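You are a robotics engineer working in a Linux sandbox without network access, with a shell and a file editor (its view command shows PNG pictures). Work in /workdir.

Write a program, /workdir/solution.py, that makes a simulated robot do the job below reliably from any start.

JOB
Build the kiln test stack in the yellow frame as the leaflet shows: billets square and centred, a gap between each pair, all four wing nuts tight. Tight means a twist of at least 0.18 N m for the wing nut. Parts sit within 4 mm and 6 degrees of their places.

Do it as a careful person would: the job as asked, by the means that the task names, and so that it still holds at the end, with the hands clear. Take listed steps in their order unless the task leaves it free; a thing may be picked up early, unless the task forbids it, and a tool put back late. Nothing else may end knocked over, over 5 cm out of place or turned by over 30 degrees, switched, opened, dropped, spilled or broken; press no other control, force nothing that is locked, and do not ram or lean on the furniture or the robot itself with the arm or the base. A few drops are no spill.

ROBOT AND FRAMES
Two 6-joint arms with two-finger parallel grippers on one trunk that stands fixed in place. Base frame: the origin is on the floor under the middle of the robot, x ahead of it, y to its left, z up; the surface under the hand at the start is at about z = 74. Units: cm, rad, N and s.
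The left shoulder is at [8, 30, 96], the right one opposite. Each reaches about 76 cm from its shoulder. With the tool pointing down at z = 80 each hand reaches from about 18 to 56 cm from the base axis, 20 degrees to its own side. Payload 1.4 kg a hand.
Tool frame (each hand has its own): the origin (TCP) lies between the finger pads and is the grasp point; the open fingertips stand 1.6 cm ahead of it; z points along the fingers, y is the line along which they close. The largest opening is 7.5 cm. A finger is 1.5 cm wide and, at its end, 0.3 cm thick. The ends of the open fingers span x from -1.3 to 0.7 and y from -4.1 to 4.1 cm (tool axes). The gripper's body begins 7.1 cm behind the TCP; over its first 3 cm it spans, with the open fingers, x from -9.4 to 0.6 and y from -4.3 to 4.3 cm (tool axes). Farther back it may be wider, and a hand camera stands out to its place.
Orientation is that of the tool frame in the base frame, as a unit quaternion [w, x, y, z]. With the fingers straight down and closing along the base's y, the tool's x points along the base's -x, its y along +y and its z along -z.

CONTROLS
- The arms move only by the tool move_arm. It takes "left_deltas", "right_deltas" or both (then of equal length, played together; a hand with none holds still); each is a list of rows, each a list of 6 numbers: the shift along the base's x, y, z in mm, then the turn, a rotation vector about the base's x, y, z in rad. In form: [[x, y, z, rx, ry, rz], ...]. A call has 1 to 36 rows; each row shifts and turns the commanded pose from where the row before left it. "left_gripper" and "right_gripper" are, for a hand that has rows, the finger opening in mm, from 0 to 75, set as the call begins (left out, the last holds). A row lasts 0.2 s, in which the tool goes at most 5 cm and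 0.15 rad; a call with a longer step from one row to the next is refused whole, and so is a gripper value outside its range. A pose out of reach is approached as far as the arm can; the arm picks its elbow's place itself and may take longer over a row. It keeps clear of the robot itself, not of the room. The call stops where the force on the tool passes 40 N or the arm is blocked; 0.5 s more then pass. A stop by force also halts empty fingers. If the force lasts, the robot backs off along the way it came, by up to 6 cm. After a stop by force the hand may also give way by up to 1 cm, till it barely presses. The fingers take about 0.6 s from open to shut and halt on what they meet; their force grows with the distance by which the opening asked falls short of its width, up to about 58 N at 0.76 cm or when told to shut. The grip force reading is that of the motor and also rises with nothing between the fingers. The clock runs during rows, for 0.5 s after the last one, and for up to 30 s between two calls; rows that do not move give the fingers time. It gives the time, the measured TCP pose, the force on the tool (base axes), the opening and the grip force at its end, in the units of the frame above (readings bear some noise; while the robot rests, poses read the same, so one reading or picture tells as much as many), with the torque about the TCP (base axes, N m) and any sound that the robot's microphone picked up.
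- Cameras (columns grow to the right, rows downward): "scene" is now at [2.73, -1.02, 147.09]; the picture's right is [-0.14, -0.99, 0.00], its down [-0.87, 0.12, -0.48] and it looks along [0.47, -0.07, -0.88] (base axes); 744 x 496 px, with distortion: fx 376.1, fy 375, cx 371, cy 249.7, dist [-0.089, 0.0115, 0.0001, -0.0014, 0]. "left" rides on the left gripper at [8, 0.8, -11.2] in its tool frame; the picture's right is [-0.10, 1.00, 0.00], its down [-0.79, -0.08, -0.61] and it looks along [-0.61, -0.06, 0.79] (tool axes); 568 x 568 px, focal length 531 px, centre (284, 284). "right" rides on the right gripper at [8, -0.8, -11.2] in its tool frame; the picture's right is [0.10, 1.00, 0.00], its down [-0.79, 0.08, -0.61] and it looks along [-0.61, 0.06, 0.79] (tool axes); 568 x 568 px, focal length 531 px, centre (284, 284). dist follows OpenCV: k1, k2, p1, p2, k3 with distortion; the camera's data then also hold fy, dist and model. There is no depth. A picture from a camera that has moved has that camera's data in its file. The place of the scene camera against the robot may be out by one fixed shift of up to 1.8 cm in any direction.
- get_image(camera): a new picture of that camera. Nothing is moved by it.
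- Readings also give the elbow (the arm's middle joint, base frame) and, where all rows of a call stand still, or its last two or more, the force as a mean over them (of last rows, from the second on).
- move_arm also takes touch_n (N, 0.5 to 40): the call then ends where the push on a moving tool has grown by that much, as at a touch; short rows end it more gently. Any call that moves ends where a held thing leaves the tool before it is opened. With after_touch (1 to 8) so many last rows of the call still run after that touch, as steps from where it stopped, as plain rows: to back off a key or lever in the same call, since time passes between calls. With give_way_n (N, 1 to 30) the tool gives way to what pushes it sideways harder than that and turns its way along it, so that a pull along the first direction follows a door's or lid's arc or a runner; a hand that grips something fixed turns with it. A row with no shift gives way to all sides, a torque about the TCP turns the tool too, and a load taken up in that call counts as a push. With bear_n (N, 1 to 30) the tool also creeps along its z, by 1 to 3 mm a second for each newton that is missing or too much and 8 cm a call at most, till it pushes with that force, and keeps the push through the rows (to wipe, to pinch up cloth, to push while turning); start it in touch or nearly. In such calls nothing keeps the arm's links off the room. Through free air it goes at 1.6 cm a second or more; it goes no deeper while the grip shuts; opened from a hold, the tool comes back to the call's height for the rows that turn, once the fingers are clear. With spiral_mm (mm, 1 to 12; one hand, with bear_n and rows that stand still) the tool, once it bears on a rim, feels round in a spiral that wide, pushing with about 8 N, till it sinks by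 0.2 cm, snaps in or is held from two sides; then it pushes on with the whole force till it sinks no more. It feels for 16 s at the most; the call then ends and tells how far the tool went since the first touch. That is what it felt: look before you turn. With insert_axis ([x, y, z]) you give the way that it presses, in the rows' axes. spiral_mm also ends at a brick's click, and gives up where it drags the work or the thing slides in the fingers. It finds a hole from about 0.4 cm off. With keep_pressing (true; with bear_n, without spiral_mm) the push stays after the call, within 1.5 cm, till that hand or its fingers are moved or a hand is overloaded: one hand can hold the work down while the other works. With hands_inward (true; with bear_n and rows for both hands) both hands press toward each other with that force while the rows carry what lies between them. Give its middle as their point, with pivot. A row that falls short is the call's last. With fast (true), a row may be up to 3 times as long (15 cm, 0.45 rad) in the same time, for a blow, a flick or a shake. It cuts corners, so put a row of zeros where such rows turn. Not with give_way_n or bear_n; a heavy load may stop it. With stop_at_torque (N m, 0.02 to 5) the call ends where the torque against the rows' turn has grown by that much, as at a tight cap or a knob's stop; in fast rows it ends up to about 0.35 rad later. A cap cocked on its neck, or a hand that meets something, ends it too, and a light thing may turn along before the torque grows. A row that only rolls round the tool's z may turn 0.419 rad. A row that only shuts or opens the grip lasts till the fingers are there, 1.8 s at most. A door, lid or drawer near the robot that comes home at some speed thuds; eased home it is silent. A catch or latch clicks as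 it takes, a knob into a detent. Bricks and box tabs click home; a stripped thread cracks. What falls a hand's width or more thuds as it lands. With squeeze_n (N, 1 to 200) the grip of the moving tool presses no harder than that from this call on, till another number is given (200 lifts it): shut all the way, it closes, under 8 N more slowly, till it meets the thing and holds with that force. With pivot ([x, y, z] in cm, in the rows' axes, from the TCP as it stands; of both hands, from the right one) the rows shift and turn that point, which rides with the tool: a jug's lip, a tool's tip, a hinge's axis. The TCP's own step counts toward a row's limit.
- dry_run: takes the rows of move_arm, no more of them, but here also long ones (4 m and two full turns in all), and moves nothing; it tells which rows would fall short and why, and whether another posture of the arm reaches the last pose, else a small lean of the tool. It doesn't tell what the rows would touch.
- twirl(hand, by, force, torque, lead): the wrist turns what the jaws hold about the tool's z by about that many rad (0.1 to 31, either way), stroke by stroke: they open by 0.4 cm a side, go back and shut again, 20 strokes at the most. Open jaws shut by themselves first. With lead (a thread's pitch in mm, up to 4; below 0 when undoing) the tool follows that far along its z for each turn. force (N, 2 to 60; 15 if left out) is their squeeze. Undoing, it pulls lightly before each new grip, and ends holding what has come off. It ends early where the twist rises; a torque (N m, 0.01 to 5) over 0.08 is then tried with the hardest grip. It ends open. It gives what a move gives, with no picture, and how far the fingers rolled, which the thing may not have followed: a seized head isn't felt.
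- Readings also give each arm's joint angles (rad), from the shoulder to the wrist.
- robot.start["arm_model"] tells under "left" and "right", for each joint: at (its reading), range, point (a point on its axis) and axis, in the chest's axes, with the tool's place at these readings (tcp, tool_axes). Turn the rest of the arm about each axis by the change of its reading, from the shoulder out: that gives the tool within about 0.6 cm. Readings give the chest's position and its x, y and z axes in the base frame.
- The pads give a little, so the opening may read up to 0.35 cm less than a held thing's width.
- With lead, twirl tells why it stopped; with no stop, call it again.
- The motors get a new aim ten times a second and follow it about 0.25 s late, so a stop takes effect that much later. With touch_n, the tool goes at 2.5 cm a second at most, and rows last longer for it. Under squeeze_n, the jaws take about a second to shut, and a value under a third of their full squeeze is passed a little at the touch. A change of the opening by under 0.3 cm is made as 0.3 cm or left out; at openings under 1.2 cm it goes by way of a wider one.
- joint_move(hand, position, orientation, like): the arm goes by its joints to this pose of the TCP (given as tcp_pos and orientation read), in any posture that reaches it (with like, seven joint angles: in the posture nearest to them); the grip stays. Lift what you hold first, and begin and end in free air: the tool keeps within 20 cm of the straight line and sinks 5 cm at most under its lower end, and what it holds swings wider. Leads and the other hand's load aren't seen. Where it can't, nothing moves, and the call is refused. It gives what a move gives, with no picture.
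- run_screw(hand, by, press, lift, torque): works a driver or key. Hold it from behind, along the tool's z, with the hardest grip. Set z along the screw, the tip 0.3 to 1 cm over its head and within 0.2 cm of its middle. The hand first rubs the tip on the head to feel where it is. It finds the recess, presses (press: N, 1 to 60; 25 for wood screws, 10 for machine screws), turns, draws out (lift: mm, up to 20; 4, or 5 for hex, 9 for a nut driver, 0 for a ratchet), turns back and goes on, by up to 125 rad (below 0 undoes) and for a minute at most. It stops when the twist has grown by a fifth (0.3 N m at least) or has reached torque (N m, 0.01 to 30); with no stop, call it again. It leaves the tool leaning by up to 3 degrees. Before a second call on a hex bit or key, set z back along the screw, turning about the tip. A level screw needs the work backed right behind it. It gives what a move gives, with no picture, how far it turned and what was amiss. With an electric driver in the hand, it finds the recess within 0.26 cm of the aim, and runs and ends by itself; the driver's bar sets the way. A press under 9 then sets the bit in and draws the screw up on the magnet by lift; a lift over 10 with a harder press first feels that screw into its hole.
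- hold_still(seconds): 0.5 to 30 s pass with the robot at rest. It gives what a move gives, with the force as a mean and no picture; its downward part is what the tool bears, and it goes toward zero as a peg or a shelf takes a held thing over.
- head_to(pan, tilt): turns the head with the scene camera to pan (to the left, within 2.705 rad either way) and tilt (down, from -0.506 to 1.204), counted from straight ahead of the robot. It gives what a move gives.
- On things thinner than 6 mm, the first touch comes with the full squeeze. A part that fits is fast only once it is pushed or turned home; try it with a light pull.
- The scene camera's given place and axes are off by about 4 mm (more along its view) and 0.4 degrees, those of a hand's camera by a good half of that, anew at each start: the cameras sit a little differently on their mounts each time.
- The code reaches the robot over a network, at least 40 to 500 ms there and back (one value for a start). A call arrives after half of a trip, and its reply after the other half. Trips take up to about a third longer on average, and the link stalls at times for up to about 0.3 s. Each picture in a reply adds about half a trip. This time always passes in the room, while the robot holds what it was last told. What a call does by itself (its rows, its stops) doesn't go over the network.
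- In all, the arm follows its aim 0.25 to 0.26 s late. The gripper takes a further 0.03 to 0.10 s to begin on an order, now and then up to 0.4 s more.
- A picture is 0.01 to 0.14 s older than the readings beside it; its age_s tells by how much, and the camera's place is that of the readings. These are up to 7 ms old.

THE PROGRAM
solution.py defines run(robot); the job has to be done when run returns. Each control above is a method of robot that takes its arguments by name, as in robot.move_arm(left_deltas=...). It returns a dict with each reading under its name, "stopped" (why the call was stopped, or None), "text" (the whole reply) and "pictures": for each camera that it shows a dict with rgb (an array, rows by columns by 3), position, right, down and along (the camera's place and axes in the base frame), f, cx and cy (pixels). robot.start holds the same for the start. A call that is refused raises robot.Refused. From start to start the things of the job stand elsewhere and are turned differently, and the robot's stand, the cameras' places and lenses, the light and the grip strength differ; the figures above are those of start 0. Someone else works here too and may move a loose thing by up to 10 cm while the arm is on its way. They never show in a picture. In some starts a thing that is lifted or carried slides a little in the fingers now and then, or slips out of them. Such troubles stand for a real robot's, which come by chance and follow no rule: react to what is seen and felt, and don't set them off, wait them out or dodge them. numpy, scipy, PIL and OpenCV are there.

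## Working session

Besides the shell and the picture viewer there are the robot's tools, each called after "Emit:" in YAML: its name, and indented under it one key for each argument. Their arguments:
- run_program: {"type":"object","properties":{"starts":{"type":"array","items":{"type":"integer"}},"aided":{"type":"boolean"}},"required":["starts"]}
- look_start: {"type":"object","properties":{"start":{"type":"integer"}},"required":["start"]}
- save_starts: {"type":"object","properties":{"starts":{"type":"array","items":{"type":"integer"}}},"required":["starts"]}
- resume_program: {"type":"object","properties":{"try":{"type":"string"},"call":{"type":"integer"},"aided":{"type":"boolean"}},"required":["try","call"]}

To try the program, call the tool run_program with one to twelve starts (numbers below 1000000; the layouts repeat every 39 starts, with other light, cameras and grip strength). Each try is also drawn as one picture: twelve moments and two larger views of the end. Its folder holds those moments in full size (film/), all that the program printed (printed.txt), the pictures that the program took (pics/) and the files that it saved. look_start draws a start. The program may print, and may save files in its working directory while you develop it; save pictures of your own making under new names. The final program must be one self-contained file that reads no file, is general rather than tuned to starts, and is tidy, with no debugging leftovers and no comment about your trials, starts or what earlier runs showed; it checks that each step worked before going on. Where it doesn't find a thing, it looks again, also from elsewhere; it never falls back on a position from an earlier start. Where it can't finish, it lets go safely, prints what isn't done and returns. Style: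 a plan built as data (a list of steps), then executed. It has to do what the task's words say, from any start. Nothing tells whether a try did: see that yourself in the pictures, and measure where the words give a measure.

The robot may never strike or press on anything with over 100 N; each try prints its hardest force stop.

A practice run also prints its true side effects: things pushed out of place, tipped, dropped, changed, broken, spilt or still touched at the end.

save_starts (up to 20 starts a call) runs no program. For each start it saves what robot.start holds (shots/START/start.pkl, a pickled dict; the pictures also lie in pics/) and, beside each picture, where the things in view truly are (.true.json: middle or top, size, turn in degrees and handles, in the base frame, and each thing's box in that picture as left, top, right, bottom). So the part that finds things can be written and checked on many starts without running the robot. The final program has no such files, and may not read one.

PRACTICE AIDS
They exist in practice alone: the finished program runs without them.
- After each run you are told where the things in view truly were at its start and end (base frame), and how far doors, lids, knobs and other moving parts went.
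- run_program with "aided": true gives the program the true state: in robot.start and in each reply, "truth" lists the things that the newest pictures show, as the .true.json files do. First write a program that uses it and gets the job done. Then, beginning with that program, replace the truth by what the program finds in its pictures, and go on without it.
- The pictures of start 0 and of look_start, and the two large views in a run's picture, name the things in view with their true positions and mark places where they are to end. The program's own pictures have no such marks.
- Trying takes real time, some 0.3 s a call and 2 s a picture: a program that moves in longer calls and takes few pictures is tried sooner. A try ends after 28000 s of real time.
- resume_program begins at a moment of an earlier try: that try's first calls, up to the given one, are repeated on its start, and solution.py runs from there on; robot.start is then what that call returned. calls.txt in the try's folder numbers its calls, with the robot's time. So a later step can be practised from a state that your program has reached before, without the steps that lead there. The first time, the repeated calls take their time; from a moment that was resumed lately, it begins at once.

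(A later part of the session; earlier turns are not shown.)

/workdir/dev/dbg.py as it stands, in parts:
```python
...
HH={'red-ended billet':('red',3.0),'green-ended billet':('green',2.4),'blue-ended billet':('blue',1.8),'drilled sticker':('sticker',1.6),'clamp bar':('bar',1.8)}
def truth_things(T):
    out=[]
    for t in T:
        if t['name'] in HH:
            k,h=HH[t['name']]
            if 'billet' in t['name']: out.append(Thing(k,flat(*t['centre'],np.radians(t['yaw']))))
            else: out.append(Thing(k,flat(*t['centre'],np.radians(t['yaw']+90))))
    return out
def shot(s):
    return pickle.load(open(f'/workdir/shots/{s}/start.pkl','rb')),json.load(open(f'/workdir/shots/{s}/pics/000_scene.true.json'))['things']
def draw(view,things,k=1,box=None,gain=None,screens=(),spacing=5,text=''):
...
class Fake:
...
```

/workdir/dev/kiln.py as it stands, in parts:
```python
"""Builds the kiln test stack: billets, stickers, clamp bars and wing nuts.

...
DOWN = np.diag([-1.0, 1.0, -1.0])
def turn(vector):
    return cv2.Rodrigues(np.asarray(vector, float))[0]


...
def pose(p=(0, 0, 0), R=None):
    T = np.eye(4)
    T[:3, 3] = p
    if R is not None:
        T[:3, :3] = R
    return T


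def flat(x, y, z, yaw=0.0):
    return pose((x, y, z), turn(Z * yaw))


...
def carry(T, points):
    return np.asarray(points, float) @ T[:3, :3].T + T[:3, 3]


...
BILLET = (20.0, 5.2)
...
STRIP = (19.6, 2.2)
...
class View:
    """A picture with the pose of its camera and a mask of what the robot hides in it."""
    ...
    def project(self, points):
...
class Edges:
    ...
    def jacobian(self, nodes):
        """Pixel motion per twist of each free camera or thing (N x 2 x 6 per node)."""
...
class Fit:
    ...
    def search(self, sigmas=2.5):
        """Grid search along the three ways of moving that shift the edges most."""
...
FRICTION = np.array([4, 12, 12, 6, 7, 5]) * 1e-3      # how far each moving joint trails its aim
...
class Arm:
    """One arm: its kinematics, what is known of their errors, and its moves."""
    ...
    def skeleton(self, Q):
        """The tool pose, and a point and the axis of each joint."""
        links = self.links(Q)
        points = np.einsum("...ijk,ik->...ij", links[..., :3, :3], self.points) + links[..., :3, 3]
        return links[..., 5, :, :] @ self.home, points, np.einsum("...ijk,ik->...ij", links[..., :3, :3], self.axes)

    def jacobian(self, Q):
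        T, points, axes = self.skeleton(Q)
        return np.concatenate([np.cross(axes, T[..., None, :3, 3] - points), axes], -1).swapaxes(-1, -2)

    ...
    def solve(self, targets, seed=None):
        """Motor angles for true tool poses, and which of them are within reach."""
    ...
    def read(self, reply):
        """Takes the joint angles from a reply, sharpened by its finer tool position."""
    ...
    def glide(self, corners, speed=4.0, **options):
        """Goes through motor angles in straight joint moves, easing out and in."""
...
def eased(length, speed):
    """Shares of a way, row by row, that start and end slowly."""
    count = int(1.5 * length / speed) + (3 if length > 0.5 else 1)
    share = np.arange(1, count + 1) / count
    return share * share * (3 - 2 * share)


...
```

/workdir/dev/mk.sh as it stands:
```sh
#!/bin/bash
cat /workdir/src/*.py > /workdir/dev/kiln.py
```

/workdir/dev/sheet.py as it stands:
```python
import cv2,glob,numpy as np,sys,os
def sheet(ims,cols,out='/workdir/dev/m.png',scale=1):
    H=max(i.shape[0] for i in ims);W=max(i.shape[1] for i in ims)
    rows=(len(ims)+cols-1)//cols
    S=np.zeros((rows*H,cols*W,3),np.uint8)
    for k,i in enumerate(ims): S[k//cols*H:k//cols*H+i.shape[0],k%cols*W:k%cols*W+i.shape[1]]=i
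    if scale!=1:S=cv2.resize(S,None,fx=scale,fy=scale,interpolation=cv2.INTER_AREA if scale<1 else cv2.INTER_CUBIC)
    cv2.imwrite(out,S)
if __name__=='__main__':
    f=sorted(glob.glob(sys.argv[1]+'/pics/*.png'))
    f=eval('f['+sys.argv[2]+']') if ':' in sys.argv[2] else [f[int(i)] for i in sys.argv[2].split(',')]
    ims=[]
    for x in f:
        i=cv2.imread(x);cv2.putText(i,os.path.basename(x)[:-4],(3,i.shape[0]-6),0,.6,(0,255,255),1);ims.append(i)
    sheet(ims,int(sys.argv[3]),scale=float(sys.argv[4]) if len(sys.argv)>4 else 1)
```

View /workdir/start0/pics/000_scene.png

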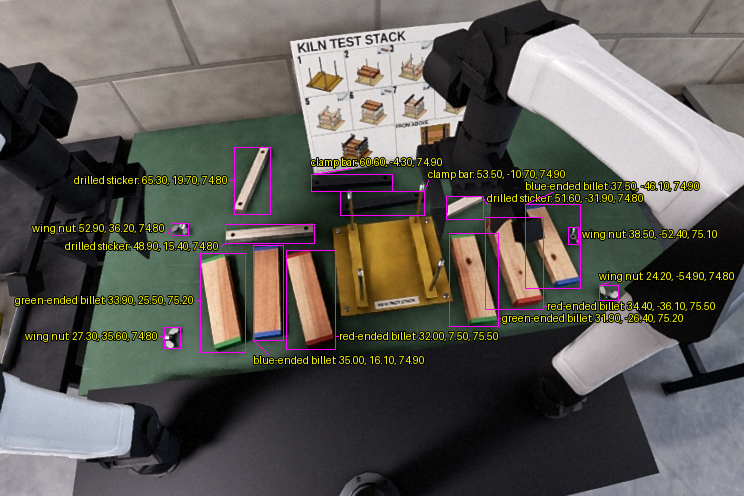

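```bash
cd /workdir/dev; cat > p1.py <<'E'
from dbg import *
FR=pickle.load(open('FR.pkl','rb'))
ims=[]
for s in range(39):
    S,tr=shot(s)
    im=np.full((200,330,3),40,np.uint8); k=2.2
    P=lambda p:(int(165-k*p[1]),int(195-k*p[0]))
    for sg in(1,-1):
        cv2.circle(im,P((6,30*sg)),int(48*k),(70,70,70),1); cv2.circle(im,P((6,30*sg)),int(62*k),(70,70,70),1)
    def rect(T,l,w,c):
        cv2.fillConvexPoly(im,np.array([P(p) for p in carry(T,[(l/2,w/2,0),(l/2,-w/2,0),(-l/2,-w/2,0),(-l/2,w/2,0)])]),c)
    rect(flat(FR[s][0],FR[s][1],0,FR[s][2]),21,23,(0,200,220))
    for t in truth_things(tr):
        rect(t.T,*(BILLET if t.kind in('red','green','blue') else STRIP),{'red':(0,0,255),'green':(0,200,0),'blue':(255,80,0),'sticker':(255,255,255),'bar':(150,150,150)}[t.kind])
    for t in tr:
        if t['name']=='wing nut': cv2.circle(im,P(t['centre']),3,(255,0,255) if t['tilt']>45 else (255,255,0),-1)
        elif t['name'] not in HH: print(s,t)
    cv2.putText(im,str(s),(3,14),0,.5,(0,255,255),1); ims.append(im)
sheet(ims,5,scale=.95)
E
python3 p1.py | head; ls /workdir/runs/005_start0/pics
```

```text
000_left.json
000_left.png
000_right.json
000_right.png
000_scene.json
000_scene.png
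005_right.json
005_right.png
007_right.json
007_right.png
009_right.json
009_right.png
011_right.json
011_right.png
013_right.json
013_right.png
017_scene.json
017_scene.png
```

View /workdir/dev/m.png

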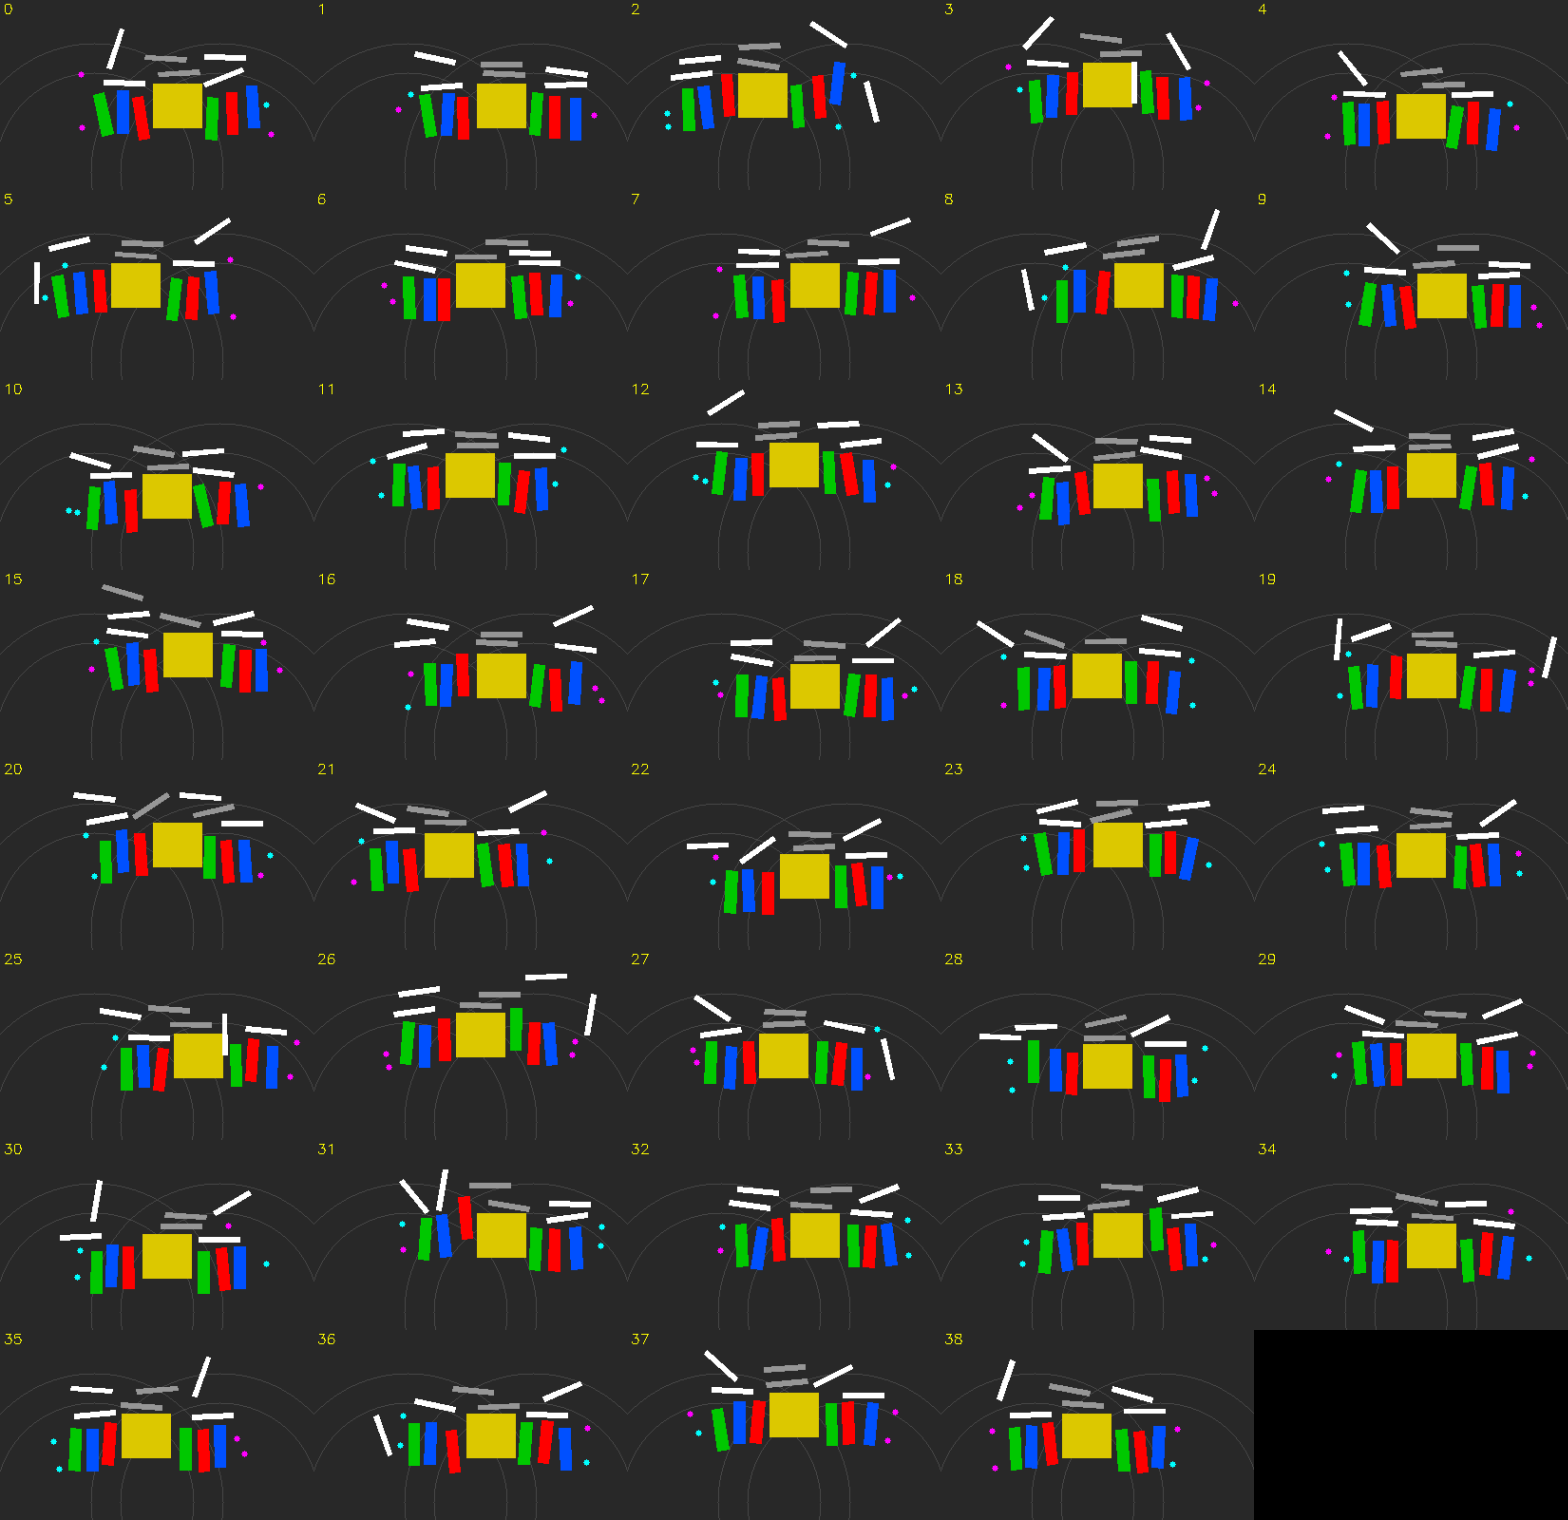

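```bash
cd /workdir/dev; cat > p2.py <<'E'
from dbg import *
FR=pickle.load(open('FR.pkl','rb'))
ims=[]
for s in(3,25):
    S,tr=shot(s); v=View(S['pictures']['scene'])
    print(FR[s],[ (t['centre'],t['yaw'],t['tilt']) for t in tr if 'stick' in t['name']])
    u=v.project(np.array([FR[s][0],FR[s][1],75.])).astype(int)
    ims.append(draw(v,[],2.5,(u[0]-130,u[1]-90,u[0]+130,u[1]+80)))
sheet(ims,2)
E
python3 p2.py
```

```text
(np.float64(47.97593292382956), np.float64(-5.009631880852548), np.float64(-0.002311888865499921)) [([58.0, 23.6, 74.8], -3.0, 0), ([48.9, -17.8, 74.8], 90.0, 0), ([72.9, 28.2, 74.8], -133.0, 0), ([64.0, -38.8, 74.8], -59.0, 0)]
(np.float64(37.95533806352347), np.float64(-20.017719826712696), np.float64(-0.0009885214231210747)) [([46.7, 3.8, 74.8], -1.0, 0), ([48.3, -32.7, 74.8], -89.0, 0), ([57.9, 17.4, 74.8], 171.0, 0), ([49.9, -52.4, 74.8], -5.0, 0)]
```

View /workdir/dev/m.png

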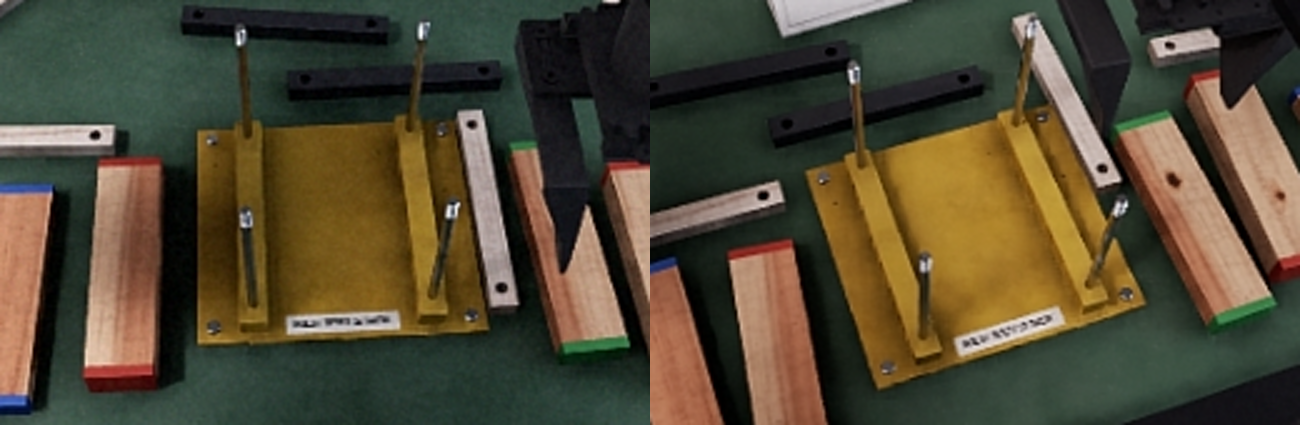

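```bash
cd /workdir/dev; cat > p3.py <<'E'
from dbg import *
ims=[]
for s in(0,4):
    L=pickle.load(open(f'../runs/008_start{s}/log.pkl','rb')); S,tr=shot(s)
    A={h:Arm(Fake(S),h) for h in('left','right')}
    for nm,k,r,c in L:
        if nm=='move_arm':
            for a in A.values(): a.read(r)
        if nm=='get_image': break
    v=View(r['pictures']['scene']); im=draw(v,[])
    for a in A.values():
        T,P,ax=a.skeleton(a.q); print(a.q,P.round(1))
        for p in P: cv2.circle(im,tuple(v.project(p).astype(int)),3,(0,0,255),-1)
    ims.append(im)
print(A['left'].limits, A['right'].limits)
sheet(ims,2)
E
python3 p3.py
```

```text
[-1.49  0.07  1.75  1.32  1.57  0.01] [[  6.   30.   91.9]
 [  6.2  32.   96. ]
 [  6.3  34.  122.3]
 [  8.3  59.1 122.1]
 [  8.6  63.1 114.7]
 [  8.3  59.1 111.1]]
[-1.49  0.08  1.74  1.32  1.58  0.  ] [[  6.  -30.   91.9]
 [  6.1 -32.   96. ]
 [  6.3 -34.  122.3]
 [  8.3 -59.2 122.1]
 [  8.6 -63.1 114.7]
 [  8.3 -59.2 111.2]]
[-1.49  0.08  1.75  1.32  1.57  0.01] [[  6.   30.   91.9]
 [  6.2  32.   96. ]
 [  6.3  34.  122.3]
 [  8.4  59.1 122.1]
 [  8.7  63.1 114.7]
 [  8.4  59.1 111.1]]
[-1.49  0.08  1.74  1.32  1.57  0.01] [[  6.  -30.   91.9]
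 [  6.2 -32.   96. ]
 [  6.4 -34.2 122.3]
 [  8.5 -59.3 121.9]
 [  8.8 -63.2 114.5]
 [  8.5 -59.3 111. ]]
[[-2.53  2.97]
 [-1.49  2.01]
 [ 0.5   3.  ]
 [-1.49  1.49]
 [ 0.08  3.06]
 [-2.01  2.01]] [[-2.53  2.97]
 [-1.49  2.01]
 [ 0.5   3.  ]
 [-1.49  1.49]
 [ 0.08  3.06]
 [-2.01  2.01]]
```

View /workdir/dev/m.png

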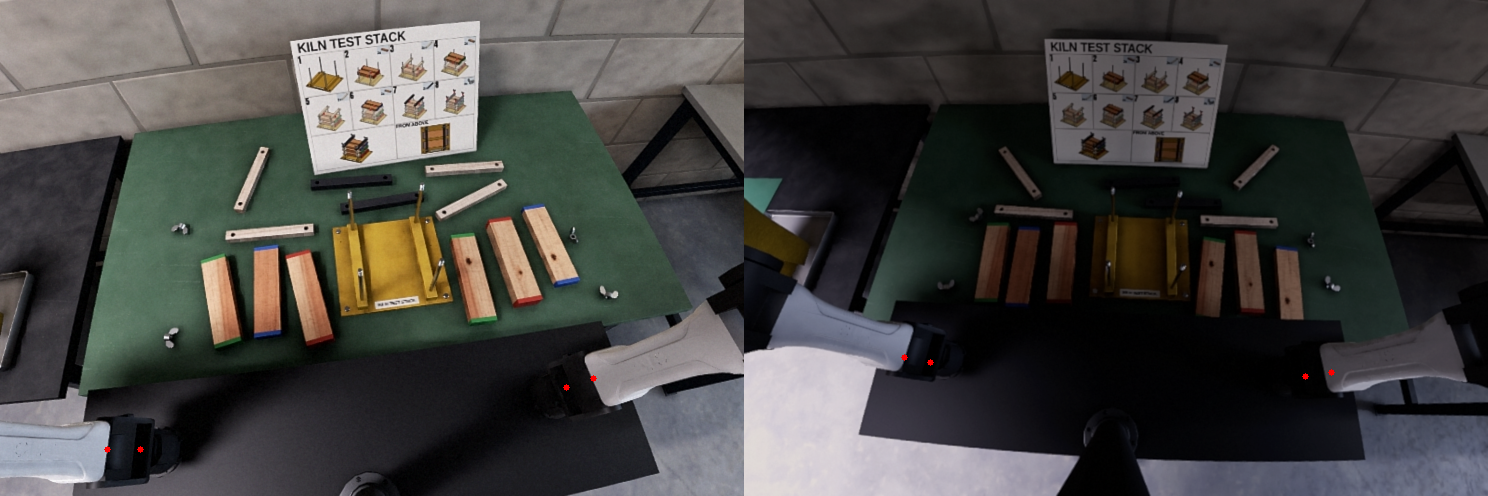

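```bash
cd /workdir; df -h . | tail -1; head -12 runs/008_start0/calls.txt | cut -c1-200; ls runs/008_start0/pics | head -14; du -sh runs/008_start0/*
cat > dev/wrap.py <<'E'
"""dev only: logs the calls of a run"""
import pickle,os,re,sys,json,glob,copy,time
import numpy as np, cv2
def strip(r):
    r=dict(r)
    if r.get('pictures'): r['pictures']={c:{k:v for k,v in p.items() if k!='rgb'} for c,p in r['pictures'].items()}
    return r
class Logged:
    def __init__(s,robot):
        s.robot=robot; s.start=robot.start; s.Refused=robot.Refused; s.n=0
        s.number=int(re.search(r'start(\d+)',os.getcwd()).group(1))
        s.f=open('log.pkl','wb'); pickle.dump(robot.start,s.f); s.f.flush()
    def __getattr__(s,name):
        if name.startswith('__'): raise AttributeError(name)
        def call(**k):
            t=time.time(); r=getattr(s.robot,name)(**k); s.n+=1
            pickle.dump((s.n,name,k,strip(r),time.time()-t),s.f); s.f.flush()
            return r
        return call
def load(run,pics=True):
    if not os.path.isdir(run): run=sorted(glob.glob(f'/workdir/runs/{run}*'))[0]
    f=open(run+'/log.pkl','rb'); start=pickle.load(f); L=[]
    while True:
        try: L.append(pickle.load(f))
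        except EOFError: break
    files={}
    for c in('scene','left','right'): files[c]=sorted(glob.glob(run+f'/pics/*_{c}.png'),key=lambda x:int(os.path.basename(x).split('_')[0]))
    for c in files:
        ps=[r['pictures'][c] for n,name,k,r,t in L if c in (r.get('pictures') or {})]
        for p,x in zip(ps[::-1],files[c][::-1]): p['file']=x
    return start,L
def with_rgb(p):
    return {**p,'rgb':cv2.imread(p['file'])[...,::-1].copy()}
E
cat > solution.py <<'E'
import sys; sys.path.insert(0,'/workdir/dev')
from kiln import *
from wrap import Logged
def run(robot):
    robot=Logged(robot)
    arms=[Arm(robot,h) for h in('left','right')]
    for a in arms:
        ok=a.glide([np.array([-1.5,.08,1.75,1.32,1.57,0])],speed=4.5)
        print(ok,(a.q-[-1.5,.08,1.75,1.32,1.57,0]).round(4))
    robot.get_image(camera='scene')
E
bash dev/mk.sh
```

```text
/dev/vda        252G  1.9G   80G   3% /
1 1.1 s move_arm
2 3.1 s move_arm
3 4.9 s move_arm
4 6.2 s move_arm
5 8.2 s move_arm
6 10.0 s move_arm
7 10.1 s get_image
8 11.9 s move_arm
9 13.9 s move_arm
10 16.6 s move_arm
11 16.7 s get_image
12 19.0 s move_arm
000_left.json
000_left.png
000_right.json
000_right.png
000_scene.json
000_scene.png
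008_scene.json
008_scene.png
013_left.json
013_left.png
015_left.json
015_left.png
018_left.json
018_left.png
4.0K	runs/008_start0/calls.txt
3.2M	runs/008_start0/film
1.5M	runs/008_start0/film.png
59M	runs/008_start0/log.pkl
12K	runs/008_start0/log.txt
30M	runs/008_start0/pics
0	runs/008_start0/printed.txt
4.0K	runs/008_start0/solution.py
```

Emit:
run_program:
  starts: [39]

```text
start 39: the program ran to its end; ended at 9 s after 3 calls; force stops 0; side effects: none; picture: runs/009_start39/film.png
truly, at the start (base frame, cm): red-ended billet middle [32.0, 7.5, 75.5], turned 10.0 degrees; red-ended billet middle [34.4, -36.1, 75.5], turned 1.0 degrees; drilled sticker middle [48.9, 15.4, 74.8], turned -2.0 degrees; drilled sticker middle [51.6, -31.9, 74.8], turned -158.0 degrees; green-ended billet middle [31.9, -26.4, 75.2], turned -2.0 degrees; green-ended billet middle [33.9, 25.5, 75.2], turned 12.0 degrees; drilled sticker middle [65.3, 19.7, 74.8], turned -108.0 degrees; drilled sticker middle [61.2, -32.6, 74.8], turned -2.0 degrees; blue-ended billet middle [35.0, 16.1, 74.9], turned 0.0 degrees; blue-ended billet middle [37.5, -46.1, 74.9], turned 3.0 degrees; clamp bar middle [53.5, -10.7, 74.9], turned 3.0 degrees; clamp bar middle [60.6, -4.3, 74.9], turned -3.0 degrees; wing nut middle [27.3, 35.6, 74.8], turned -12.0 degrees; wing nut middle [52.9, 36.2, 74.8], turned -112.0 degrees; wing nut middle [24.2, -54.9, 74.8], turned 59.0 degrees; wing nut middle [38.5, -52.4, 75.1], turned -8.0 degrees
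truly, at the end (base frame, cm): red-ended billet middle [32.0, 7.5, 75.5], turned 10.0 degrees; red-ended billet middle [34.4, -36.1, 75.5], turned 1.0 degrees; drilled sticker middle [48.9, 15.4, 74.8], turned -2.0 degrees; drilled sticker middle [51.6, -31.9, 74.8], turned -158.0 degrees; green-ended billet middle [31.9, -26.4, 75.2], turned -2.0 degrees; green-ended billet middle [33.9, 25.5, 75.2], turned 12.0 degrees; drilled sticker middle [65.3, 19.7, 74.8], turned -108.0 degrees; drilled sticker middle [61.2, -32.6, 74.8], turned -2.0 degrees; blue-ended billet middle [35.0, 16.1, 74.9], turned 0.0 degrees; blue-ended billet middle [37.5, -46.1, 74.9], turned 3.0 degrees; clamp bar middle [53.5, -10.7, 74.9], turned 3.0 degrees; clamp bar middle [60.6, -4.3, 74.9], turned -3.0 degrees; wing nut middle [27.3, 35.6, 74.8], turned -12.0 degrees; wing nut middle [52.9, 36.2, 74.8], turned -112.0 degrees; wing nut middle [24.2, -54.9, 74.8], turned 59.0 degrees; wing nut middle [38.5, -52.4, 75.1], turned -8.0 degrees
True [ 0.0011 -0.016   0.0117 -0.0049 -0.0061  0.007 ]
True [ 0.0013  0.0057  0.0082 -0.0041  0.0098 -0.0018]
```

```bash
cd /workdir; cat > solution.py <<'E'
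import sys; sys.path.insert(0,'/workdir/dev')
from kiln import *
from wrap import Logged
import pickle
def run(robot):
    robot=Logged(robot)
    a=Arm(robot,'left'); out=[]
    aim=a.q.copy()
    def send(aims,tag):
        nonlocal aim
        a.slack=aim-a.q; a.send(np.atleast_2d(aims)); aim=np.atleast_2d(aims)[-1].copy(); out.append((tag,aim.copy(),a.q.copy(),a.force.copy(),np.array(a.reply['left_ft_torque']),a.reply['time']))
    q0,ok=a.solve(pose((42,12,93),turn(-Y*.3)@DOWN))
    send(aim+(q0-aim)*eased(25,4)[:,None],'go')
    for i in range(3): send([aim]*5,'rest')
    for sg,n in((1,20),(-1,30),(1,25)):
        for i in range(n): send(aim+sg*.002,'stair')
    rng=np.random.default_rng(0)
    for amp,n in((1.6,8),(2.2,10),(1.6,14)):
        for i in range(10):
            c=q0+rng.normal(0,.015,6)
            k=np.arange(n); d=(-1.)**k*amp*(1-k/n*.75)
            send(np.vstack([c+d[:,None]*FRICTION,c]),f'dither{amp}_{n}')
    for speed in(.3,1,3):
        for i in range(10):
            c=q0+rng.normal(0,.04,6)
            send(aim+(c-aim)*eased(3,speed)[:,None],f'move{speed}')
    pickle.dump(out,open('out.pkl','wb'))
E
```

```text
(no output)
```

Emit:
run_program:
  starts: [39]

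```text
start 39: the program ran to its end; ended at 233 s after 139 calls; force stops 0; side effects: none; picture: runs/010_start39/film.png
truly, at the start (base frame, cm): red-ended billet middle [32.0, 7.5, 75.5], turned 10.0 degrees; red-ended billet middle [34.4, -36.1, 75.5], turned 1.0 degrees; drilled sticker middle [48.9, 15.4, 74.8], turned -2.0 degrees; drilled sticker middle [51.6, -31.9, 74.8], turned -158.0 degrees; green-ended billet middle [31.9, -26.4, 75.2], turned -2.0 degrees; green-ended billet middle [33.9, 25.5, 75.2], turned 12.0 degrees; drilled sticker middle [65.3, 19.7, 74.8], turned -108.0 degrees; drilled sticker middle [61.2, -32.6, 74.8], turned -2.0 degrees; blue-ended billet middle [35.0, 16.1, 74.9], turned 0.0 degrees; blue-ended billet middle [37.5, -46.1, 74.9], turned 3.0 degrees; clamp bar middle [53.5, -10.7, 74.9], turned 3.0 degrees; clamp bar middle [60.6, -4.3, 74.9], turned -3.0 degrees; wing nut middle [27.3, 35.6, 74.8], turned -12.0 degrees; wing nut middle [52.9, 36.2, 74.8], turned -112.0 degrees; wing nut middle [24.2, -54.9, 74.8], turned 59.0 degrees; wing nut middle [38.5, -52.4, 75.1], turned -8.0 degrees
truly, at the end (base frame, cm): red-ended billet middle [32.0, 7.5, 75.5], turned 10.0 degrees; red-ended billet middle [34.4, -36.1, 75.5], turned 1.0 degrees; drilled sticker middle [48.9, 15.4, 74.8], turned -2.0 degrees; drilled sticker middle [51.6, -31.9, 74.8], turned -158.0 degrees; green-ended billet middle [31.9, -26.4, 75.2], turned -2.0 degrees; green-ended billet middle [33.9, 25.5, 75.2], turned 12.0 degrees; drilled sticker middle [65.3, 19.7, 74.8], turned -108.0 degrees; drilled sticker middle [61.2, -32.6, 74.8], turned -2.0 degrees; blue-ended billet middle [35.0, 16.1, 74.9], turned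 0.0 degrees; blue-ended billet middle [37.5, -46.1, 74.9], turned 3.0 degrees; clamp bar middle [53.5, -10.7, 74.9], turned 3.0 degrees; clamp bar middle [60.6, -4.3, 74.9], turned -3.0 degrees; wing nut middle [27.3, 35.6, 74.8], turned -12.0 degrees; wing nut middle [52.9, 36.2, 74.8], turned -112.0 degrees; wing nut middle [24.2, -54.9, 74.8], turned 59.0 degrees; wing nut middle [38.5, -52.4, 75.1], turned -8.0 degrees
```

```bash
cd /workdir/dev; python3 -c "import matplotlib; print(matplotlib.__version__)"; cat > p4.py <<'E'
from dbg import *
from wrap import load
out=pickle.load(open('../runs/010_start39/out.pkl','rb')); S,L=load('010')
print('real time',sum(l[4] for l in L))
a=Arm(Fake(S),'left')
np.set_printoptions(precision=1)
for tag,aim,q,F,M,t in out[:4]: print(tag,(aim-q)*1e3,F,M)
st=[o for o in out if o[0]=='stair']
lag=np.array([o[1]-o[2] for o in st])*1e3
for i in range(6): print(i,' '.join('%d'%round(x) for x in lag[:,i]))
tau=np.array([a.jacobian(o[2]).T@np.r_[o[3]/100,o[4]] for o in st])
for i in range(6):
    A=np.c_[lag[:,i]/1e3,np.ones(len(lag))]; x=np.linalg.lstsq(A,tau[:,i],rcond=None)[0]; print('kp',i,x.round(3).tolist(),np.std(tau[:,i]-A@x).round(3))
for tag in dict.fromkeys(o[0] for o in out[4:]):
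    l=np.array([o[1]-o[2] for o in out if o[0]==tag])
    d=np.array([a.jacobian(o[2])[:3]@(o[1]-o[2]) for o in out if o[0]==tag])*10
    print(tag,'mean',l.mean(0)*1e3,'sd',l.std(0)*1e3,'tcp sd mm',d.std(0))
E
python3 p4.py
```

```text
real time 226.6781222820282
go [ 3.3  6.7 -2.1 -7.5  9.3  8.4] [-1.6  0.1 -1. ] [-0.  0. -0.]
rest [ 3.5  7.  -2.4 -7.   9.8  8.4] [-1.8  1.  -1. ] [ 0.  0. -0.]
rest [ 3.2  7.  -2.3 -6.9  9.8  9. ] [0.  0.7 0.5] [ 0.   0.1 -0. ]
rest [ 3.   6.9 -2.3 -6.8  9.8  8.9] [-0.4  0.4  0.2] [ 0.   0.1 -0.1]
0 4 4 6 4 5 7 4 5 5 6 7 5 5 7 6 5 5 7 5 4 2 1 1 -2 -1 -3 -3 -5 -3 -6 -4 -2 -3 -5 -2 -4 1 -1 -3 -1 -4 -4 -4 -4 -6 -2 -3 -5 -2 -2 -1 0 2 4 3 4 6 3 4 3 5 6 3 5 6 4 5 7 7 3 5 6 4 5 7
1 9 11 13 9 9 11 12 8 10 6 9 4 4 7 8 10 12 11 6 9 7 5 3 0 -2 -4 -5 -7 -9 -10 -13 -15 -13 -15 -16 -14 -16 -17 -16 -14 -16 -16 -13 -15 -17 -14 -16 -16 -14 -17 -13 -10 -8 -6 -4 -1 0 2 6 6 8 10 7 9 8 6 8 7 10 7 9 10 5 8 8
2 0 -2 -4 -1 1 3 1 0 -1 1 3 2 1 2 4 -5 -3 -2 2 3 1 -2 -4 -3 -6 -8 -7 -8 -7 -6 -5 -6 -4 -1 -3 -5 -7 -5 -5 -6 -3 -2 -4 -2 1 -3 -4 -7 -7 0 1 1 1 3 5 2 4 4 0 2 -3 -1 2 3 5 4 0 1 -3 0 1 1 1 3 0
3 -4 3 6 4 5 7 9 2 4 1 3 -4 -4 -2 1 6 8 6 1 4 2 4 1 -3 1 -1 1 -1 3 0 -2 -3 -3 -6 -6 -1 -3 -3 -5 -2 -4 -5 1 -3 -6 -1 -4 -4 -4 -7 -3 -2 2 0 2 4 2 1 5 3 7 8 1 3 3 2 6 6 10 -1 1 3 -3 2 3
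4 8 9 11 5 6 8 4 5 7 9 10 7 6 10 11 6 6 8 5 7 5 5 3 -1 1 -1 -3 -5 0 -5 -5 -1 -3 -6 -2 -3 2 -1 -2 1 -2 -3 -2 -4 -6 -1 -2 -4 -1 -2 0 0 2 4 6 4 7 6 7 5 9 11 5 7 11 6 8 10 10 6 8 9 7 10 12
5 5 5 7 2 4 6 6 4 6 7 9 4 4 6 9 4 4 6 6 7 5 3 1 -2 -3 -5 -7 -9 -10 -6 -4 -7 -3 -7 -9 -4 -4 -1 -4 -5 -7 -3 -4 -6 -8 -2 -4 -5 -6 -6 -5 -4 0 2 1 5 8 7 9 5 5 8 2 5 6 8 8 7 7 7 9 4 6 7 4
kp 0 [-4.634, -0.012] 0.201
kp 1 [-10.735, -0.013] 0.179
kp 2 [-30.896, -0.028] 0.323
kp 3 [-5.527, 0.015] 0.239
kp 4 [1.14, 0.005] 0.091
kp 5 [-1.21, -0.001] 0.039
stair mean [ 1.8 -0.8 -1.2  0.7  3.5  1.3] sd [ 4.1 10.4  3.4  4.   5.1  5.7] tcp sd mm [2.  0.5 4.5]
dither1.6_8 mean [ 1.5 -1.5 -3.   0.8  2.4  0.5] sd [1.5 2.2 2.2 2.3 1.4 2.4] tcp sd mm [0.7 0.7 0.8]
dither2.2_10 mean [ 1.9 -0.7 -0.8  0.6  3.1  2.1] sd [1.5 1.9 4.3 3.3 1.5 2.1] tcp sd mm [0.7 0.5 0.8]
dither1.6_14 mean [ 1.4 -1.9 -2.5  0.5  3.3  0.8] sd [1.2 0.5 2.8 1.6 1.1 1.6] tcp sd mm [0.7 0.3 0.8]
move0.3 mean [ 0.2 -2.2 -7.5  2.3  4.7  1. ] sd [ 4.2 10.8  6.1  5.9  7.5  6.1] tcp sd mm [0.9 1.3 4.1]
move1 mean [ 1.9  0.1 -3.7  0.5  3.4  3.4] sd [ 4.1 10.3  6.2  6.3  7.3  4.5] tcp sd mm [2.1 1.8 4.3]
move3 mean [ 2.1 -3.1 -0.2 -1.5  4.2  1. ] sd [ 3.7 10.6  6.6  5.9  6.1  5.2] tcp sd mm [1.2 1.5 4.1]Traceback (most recent call last):
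  File "<string>", line 1, in <module>
    import matplotlib; print(matplotlib.__version__)
    ^^^^^^^^^^^^^^^^^
ModuleNotFoundError: No module named 'matplotlib'
```

```bash
cd /workdir/dev; python3 t11.py | head -4; cat > p5.py <<'E'
from dbg import *
from wrap import load
out=pickle.load(open('../runs/010_start39/out.pkl','rb')); S,L=load('010')
np.set_printoptions(precision=0)
for p,o in zip(out,out[1:]):
    if o[0].startswith('move'): print(o[0],(o[1]-p[1])*1e3,'lag',(o[1]-o[2])*1e3-[1.5,-1.5,-3,.7,3.3,1])
print(L[5][3]['text'])
E
python3 p5.py
```

```text
0 l  | b 1.4 c 3.4 g 0.0 sd 4.3 | b 11.1 c 0.6 g 1.1 sd 4.9 | b 8.7 c 8.1 g -19.2 sd 8.9 | b 7.0 c 4.8 g 14.9 sd 5.8 | b 8.0 c 2.6 g -2.3 sd 3.1 | b 5.6 c 2.6 g -0.0 sd 5.1
0 r  | b 3.8 c 2.9 g 0.0 sd 2.8 | b 10.5 c -5.0 g 3.3 sd 5.4 | b 9.9 c -4.1 g 5.7 sd 6.5 | b 2.8 c 0.3 g -2.9 sd 5.4 | b 7.2 c 1.6 g 3.9 sd 2.1 | b 4.0 c 2.3 g -0.0 sd 3.2
4 l  | b 4.3 c 1.0 g 0.0 sd 5.4 | b 7.4 c -5.2 g 3.7 sd 4.2 | b 7.2 c -24.3 g 28.8 sd 6.5 | b 3.8 c 1.2 g -14.8 sd 6.5 | b 5.2 c -0.7 g -6.7 sd 2.0 | b 5.1 c -1.7 g 0.0 sd 5.2
4 r  | b 4.4 c 0.5 g 0.0 sd 4.5 | b 10.7 c 2.9 g -10.1 sd 5.1 | b 9.0 c 23.1 g -20.7 sd 9.1 | b 4.0 c -3.2 g 10.1 sd 5.0 | b 6.2 c 0.7 g -2.2 sd 3.0 | b 5.4 c 3.8 g -0.0 sd 4.3
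move0.3 [-17. -39.  47. -23.  12.  24.] lag [ -5. -10.   2.   0.   1.   0.]
move0.3 [-11.  97. -10. -11. -60. -73.] lag [ -4.   8.  -1.  -2. -11.  -6.]
move0.3 [ 63. -58. -25.  85.  26.  29.] lag [  8. -11. -11.  11.  12.   5.]
move0.3 [-62.  25. -15. -90. -13.  53.] lag [ -5.  13. -11.   2.  -4.   2.]
move0.3 [ 51. -43.  33. -27.  45.  26.] lag [  5. -12.   7.  -5.  11.   4.]
move0.3 [-27. 111. -38.  75.  11. -32.] lag [-3. 16. -9.  8.  1. -8.]
move0.3 [  -6. -115.   -3.   99.    5. -103.] lag [-2. -5. -9. 10.  6. -5.]
move0.3 [-26.  50.  15. -68.  43.  75.] lag [-4. 11.  1. -7.  7. 11.]
move0.3 [   7.  -67.   -8. -113.    8.   70.] lag [  1. -10.  -5.  -3.   1.   5.]
move0.3 [ -31.   -7.  -43.   20. -172. -109.] lag [ -3.  -9.  -9.   2. -10.  -7.]
move1 [102.  33. 105.  19. 195.  54.] lag [ 4. 12.  5.  6.  6.  4.]
move1 [-67. 116. -47. -29. -62. -10.] lag [-4. 13. -8. -4. -7. -1.]
move1 [  58. -139.   45.   83.  -35.    8.] lag [  6. -14.   5.   2.  -5.   5.]
move1 [-76. 131. -60. -52. -16. -20.] lag [-3. 10. -5. -3. -2. -1.]
move1 [ 33. -63.   4.  11. -14. -19.] lag [  5. -16.   2.  -3.  -5.  -5.]
move1 [110.  11.  -7. -46.  18.  32.] lag [ 7. -1. -3. -6.  7.  7.]
move1 [-109.  -71.  -20.  110.   57.  -14.] lag [-3. -7. -9. 11.  6. -1.]
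move1 [-10.   9. -66. -52. -61. -25.] lag [-3.  1. -7. -7. -6. -1.]
move1 [-17.  50.  71. -62.  68.  70.] lag [-0. 12. 10. -7. 14. 10.]
move1 [-13.  -7.  35.  69. -76.   3.] lag [-3.  5.  3.  8. -8.  7.]
move3 [  86.    3.   34. -163.   61.  -34.] lag [  4.   8.  12. -12.   8.  -4.]
move3 [-54. -51. -20. 167. -21. -18.] lag [ -3. -11.  -7.   8.  -3.  -2.]
move3 [ 55. -19.  39.  -9. -22.   7.] lag [ 5. -7.  4.  1. -7.  3.]
move3 [-86.  71. -27. -29. -12.  24.] lag [-5. 10. -3. -5. -7.  6.]
move3 [ 75. -32.   3.   7.  47. -24.] lag [  3. -13.   1.   1.   3.  -7.]
move3 [-27. -56.   9.   6.  12.  -2.] lag [ -3. -16.   7.   1.   8.   1.]
move3 [  1.  17.  22. -59. -56.  23.] lag [-1.  3. 11. -9. -6.  8.]
move3 [ 46.  54. -57.  11.  34. -10.] lag [ 5. 12. -6.  0.  6. -3.]
move3 [  9.  14. -51. 138.  -8. -34.] lag [ 4.  9.  0.  2.  0. -7.]
move3 [ -9. -27.  46. -72.  50.  75.] lag [ -2. -12.   9.  -8.   8.   6.]
time: 9.5
left_tcp_pos: [41.8, 12.0, 93.09]
left_orientation: [0.149, 0.001, 0.989, -0.002]
left_force: [0.3, -1.3, 0.5]
left_ft_torque: [-0.04, 0.02, 0.01]
left_width: 7.5
left_finger_force: 0.1
left_joint angles: [0.473, 0.405, 0.0, 1.518, 0.948, 1.7, 0.452]
left_elbow: [17.0, 24.41, 120.31]
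right_tcp_pos: [29.48, -26.17, 103.16]
right_orientation: [0.001, 0.001, 1.0, 0.004]
right_force: [0.5, -0.2, 0.7]
right_ft_torque: [0.01, -0.01, 0.01]
right_width: 7.5
right_finger_force: 0.0
right_joint angles: [0.131, 0.049, 0.0, 1.569, 1.52, 1.564, 0.133]
right_elbow: [9.29, -29.6, 122.4]
left joints allow a turn about the tool's z of: [2.618, -1.571]
chest position: [0.0, 0.01, 96.0]
chest axes: [[1.0, 0.0, 0.0], [0.0, 1.0, 0.0], [0.0, 0.0, 1.0]]
head pan, tilt: [-0.12, 1.082]
```

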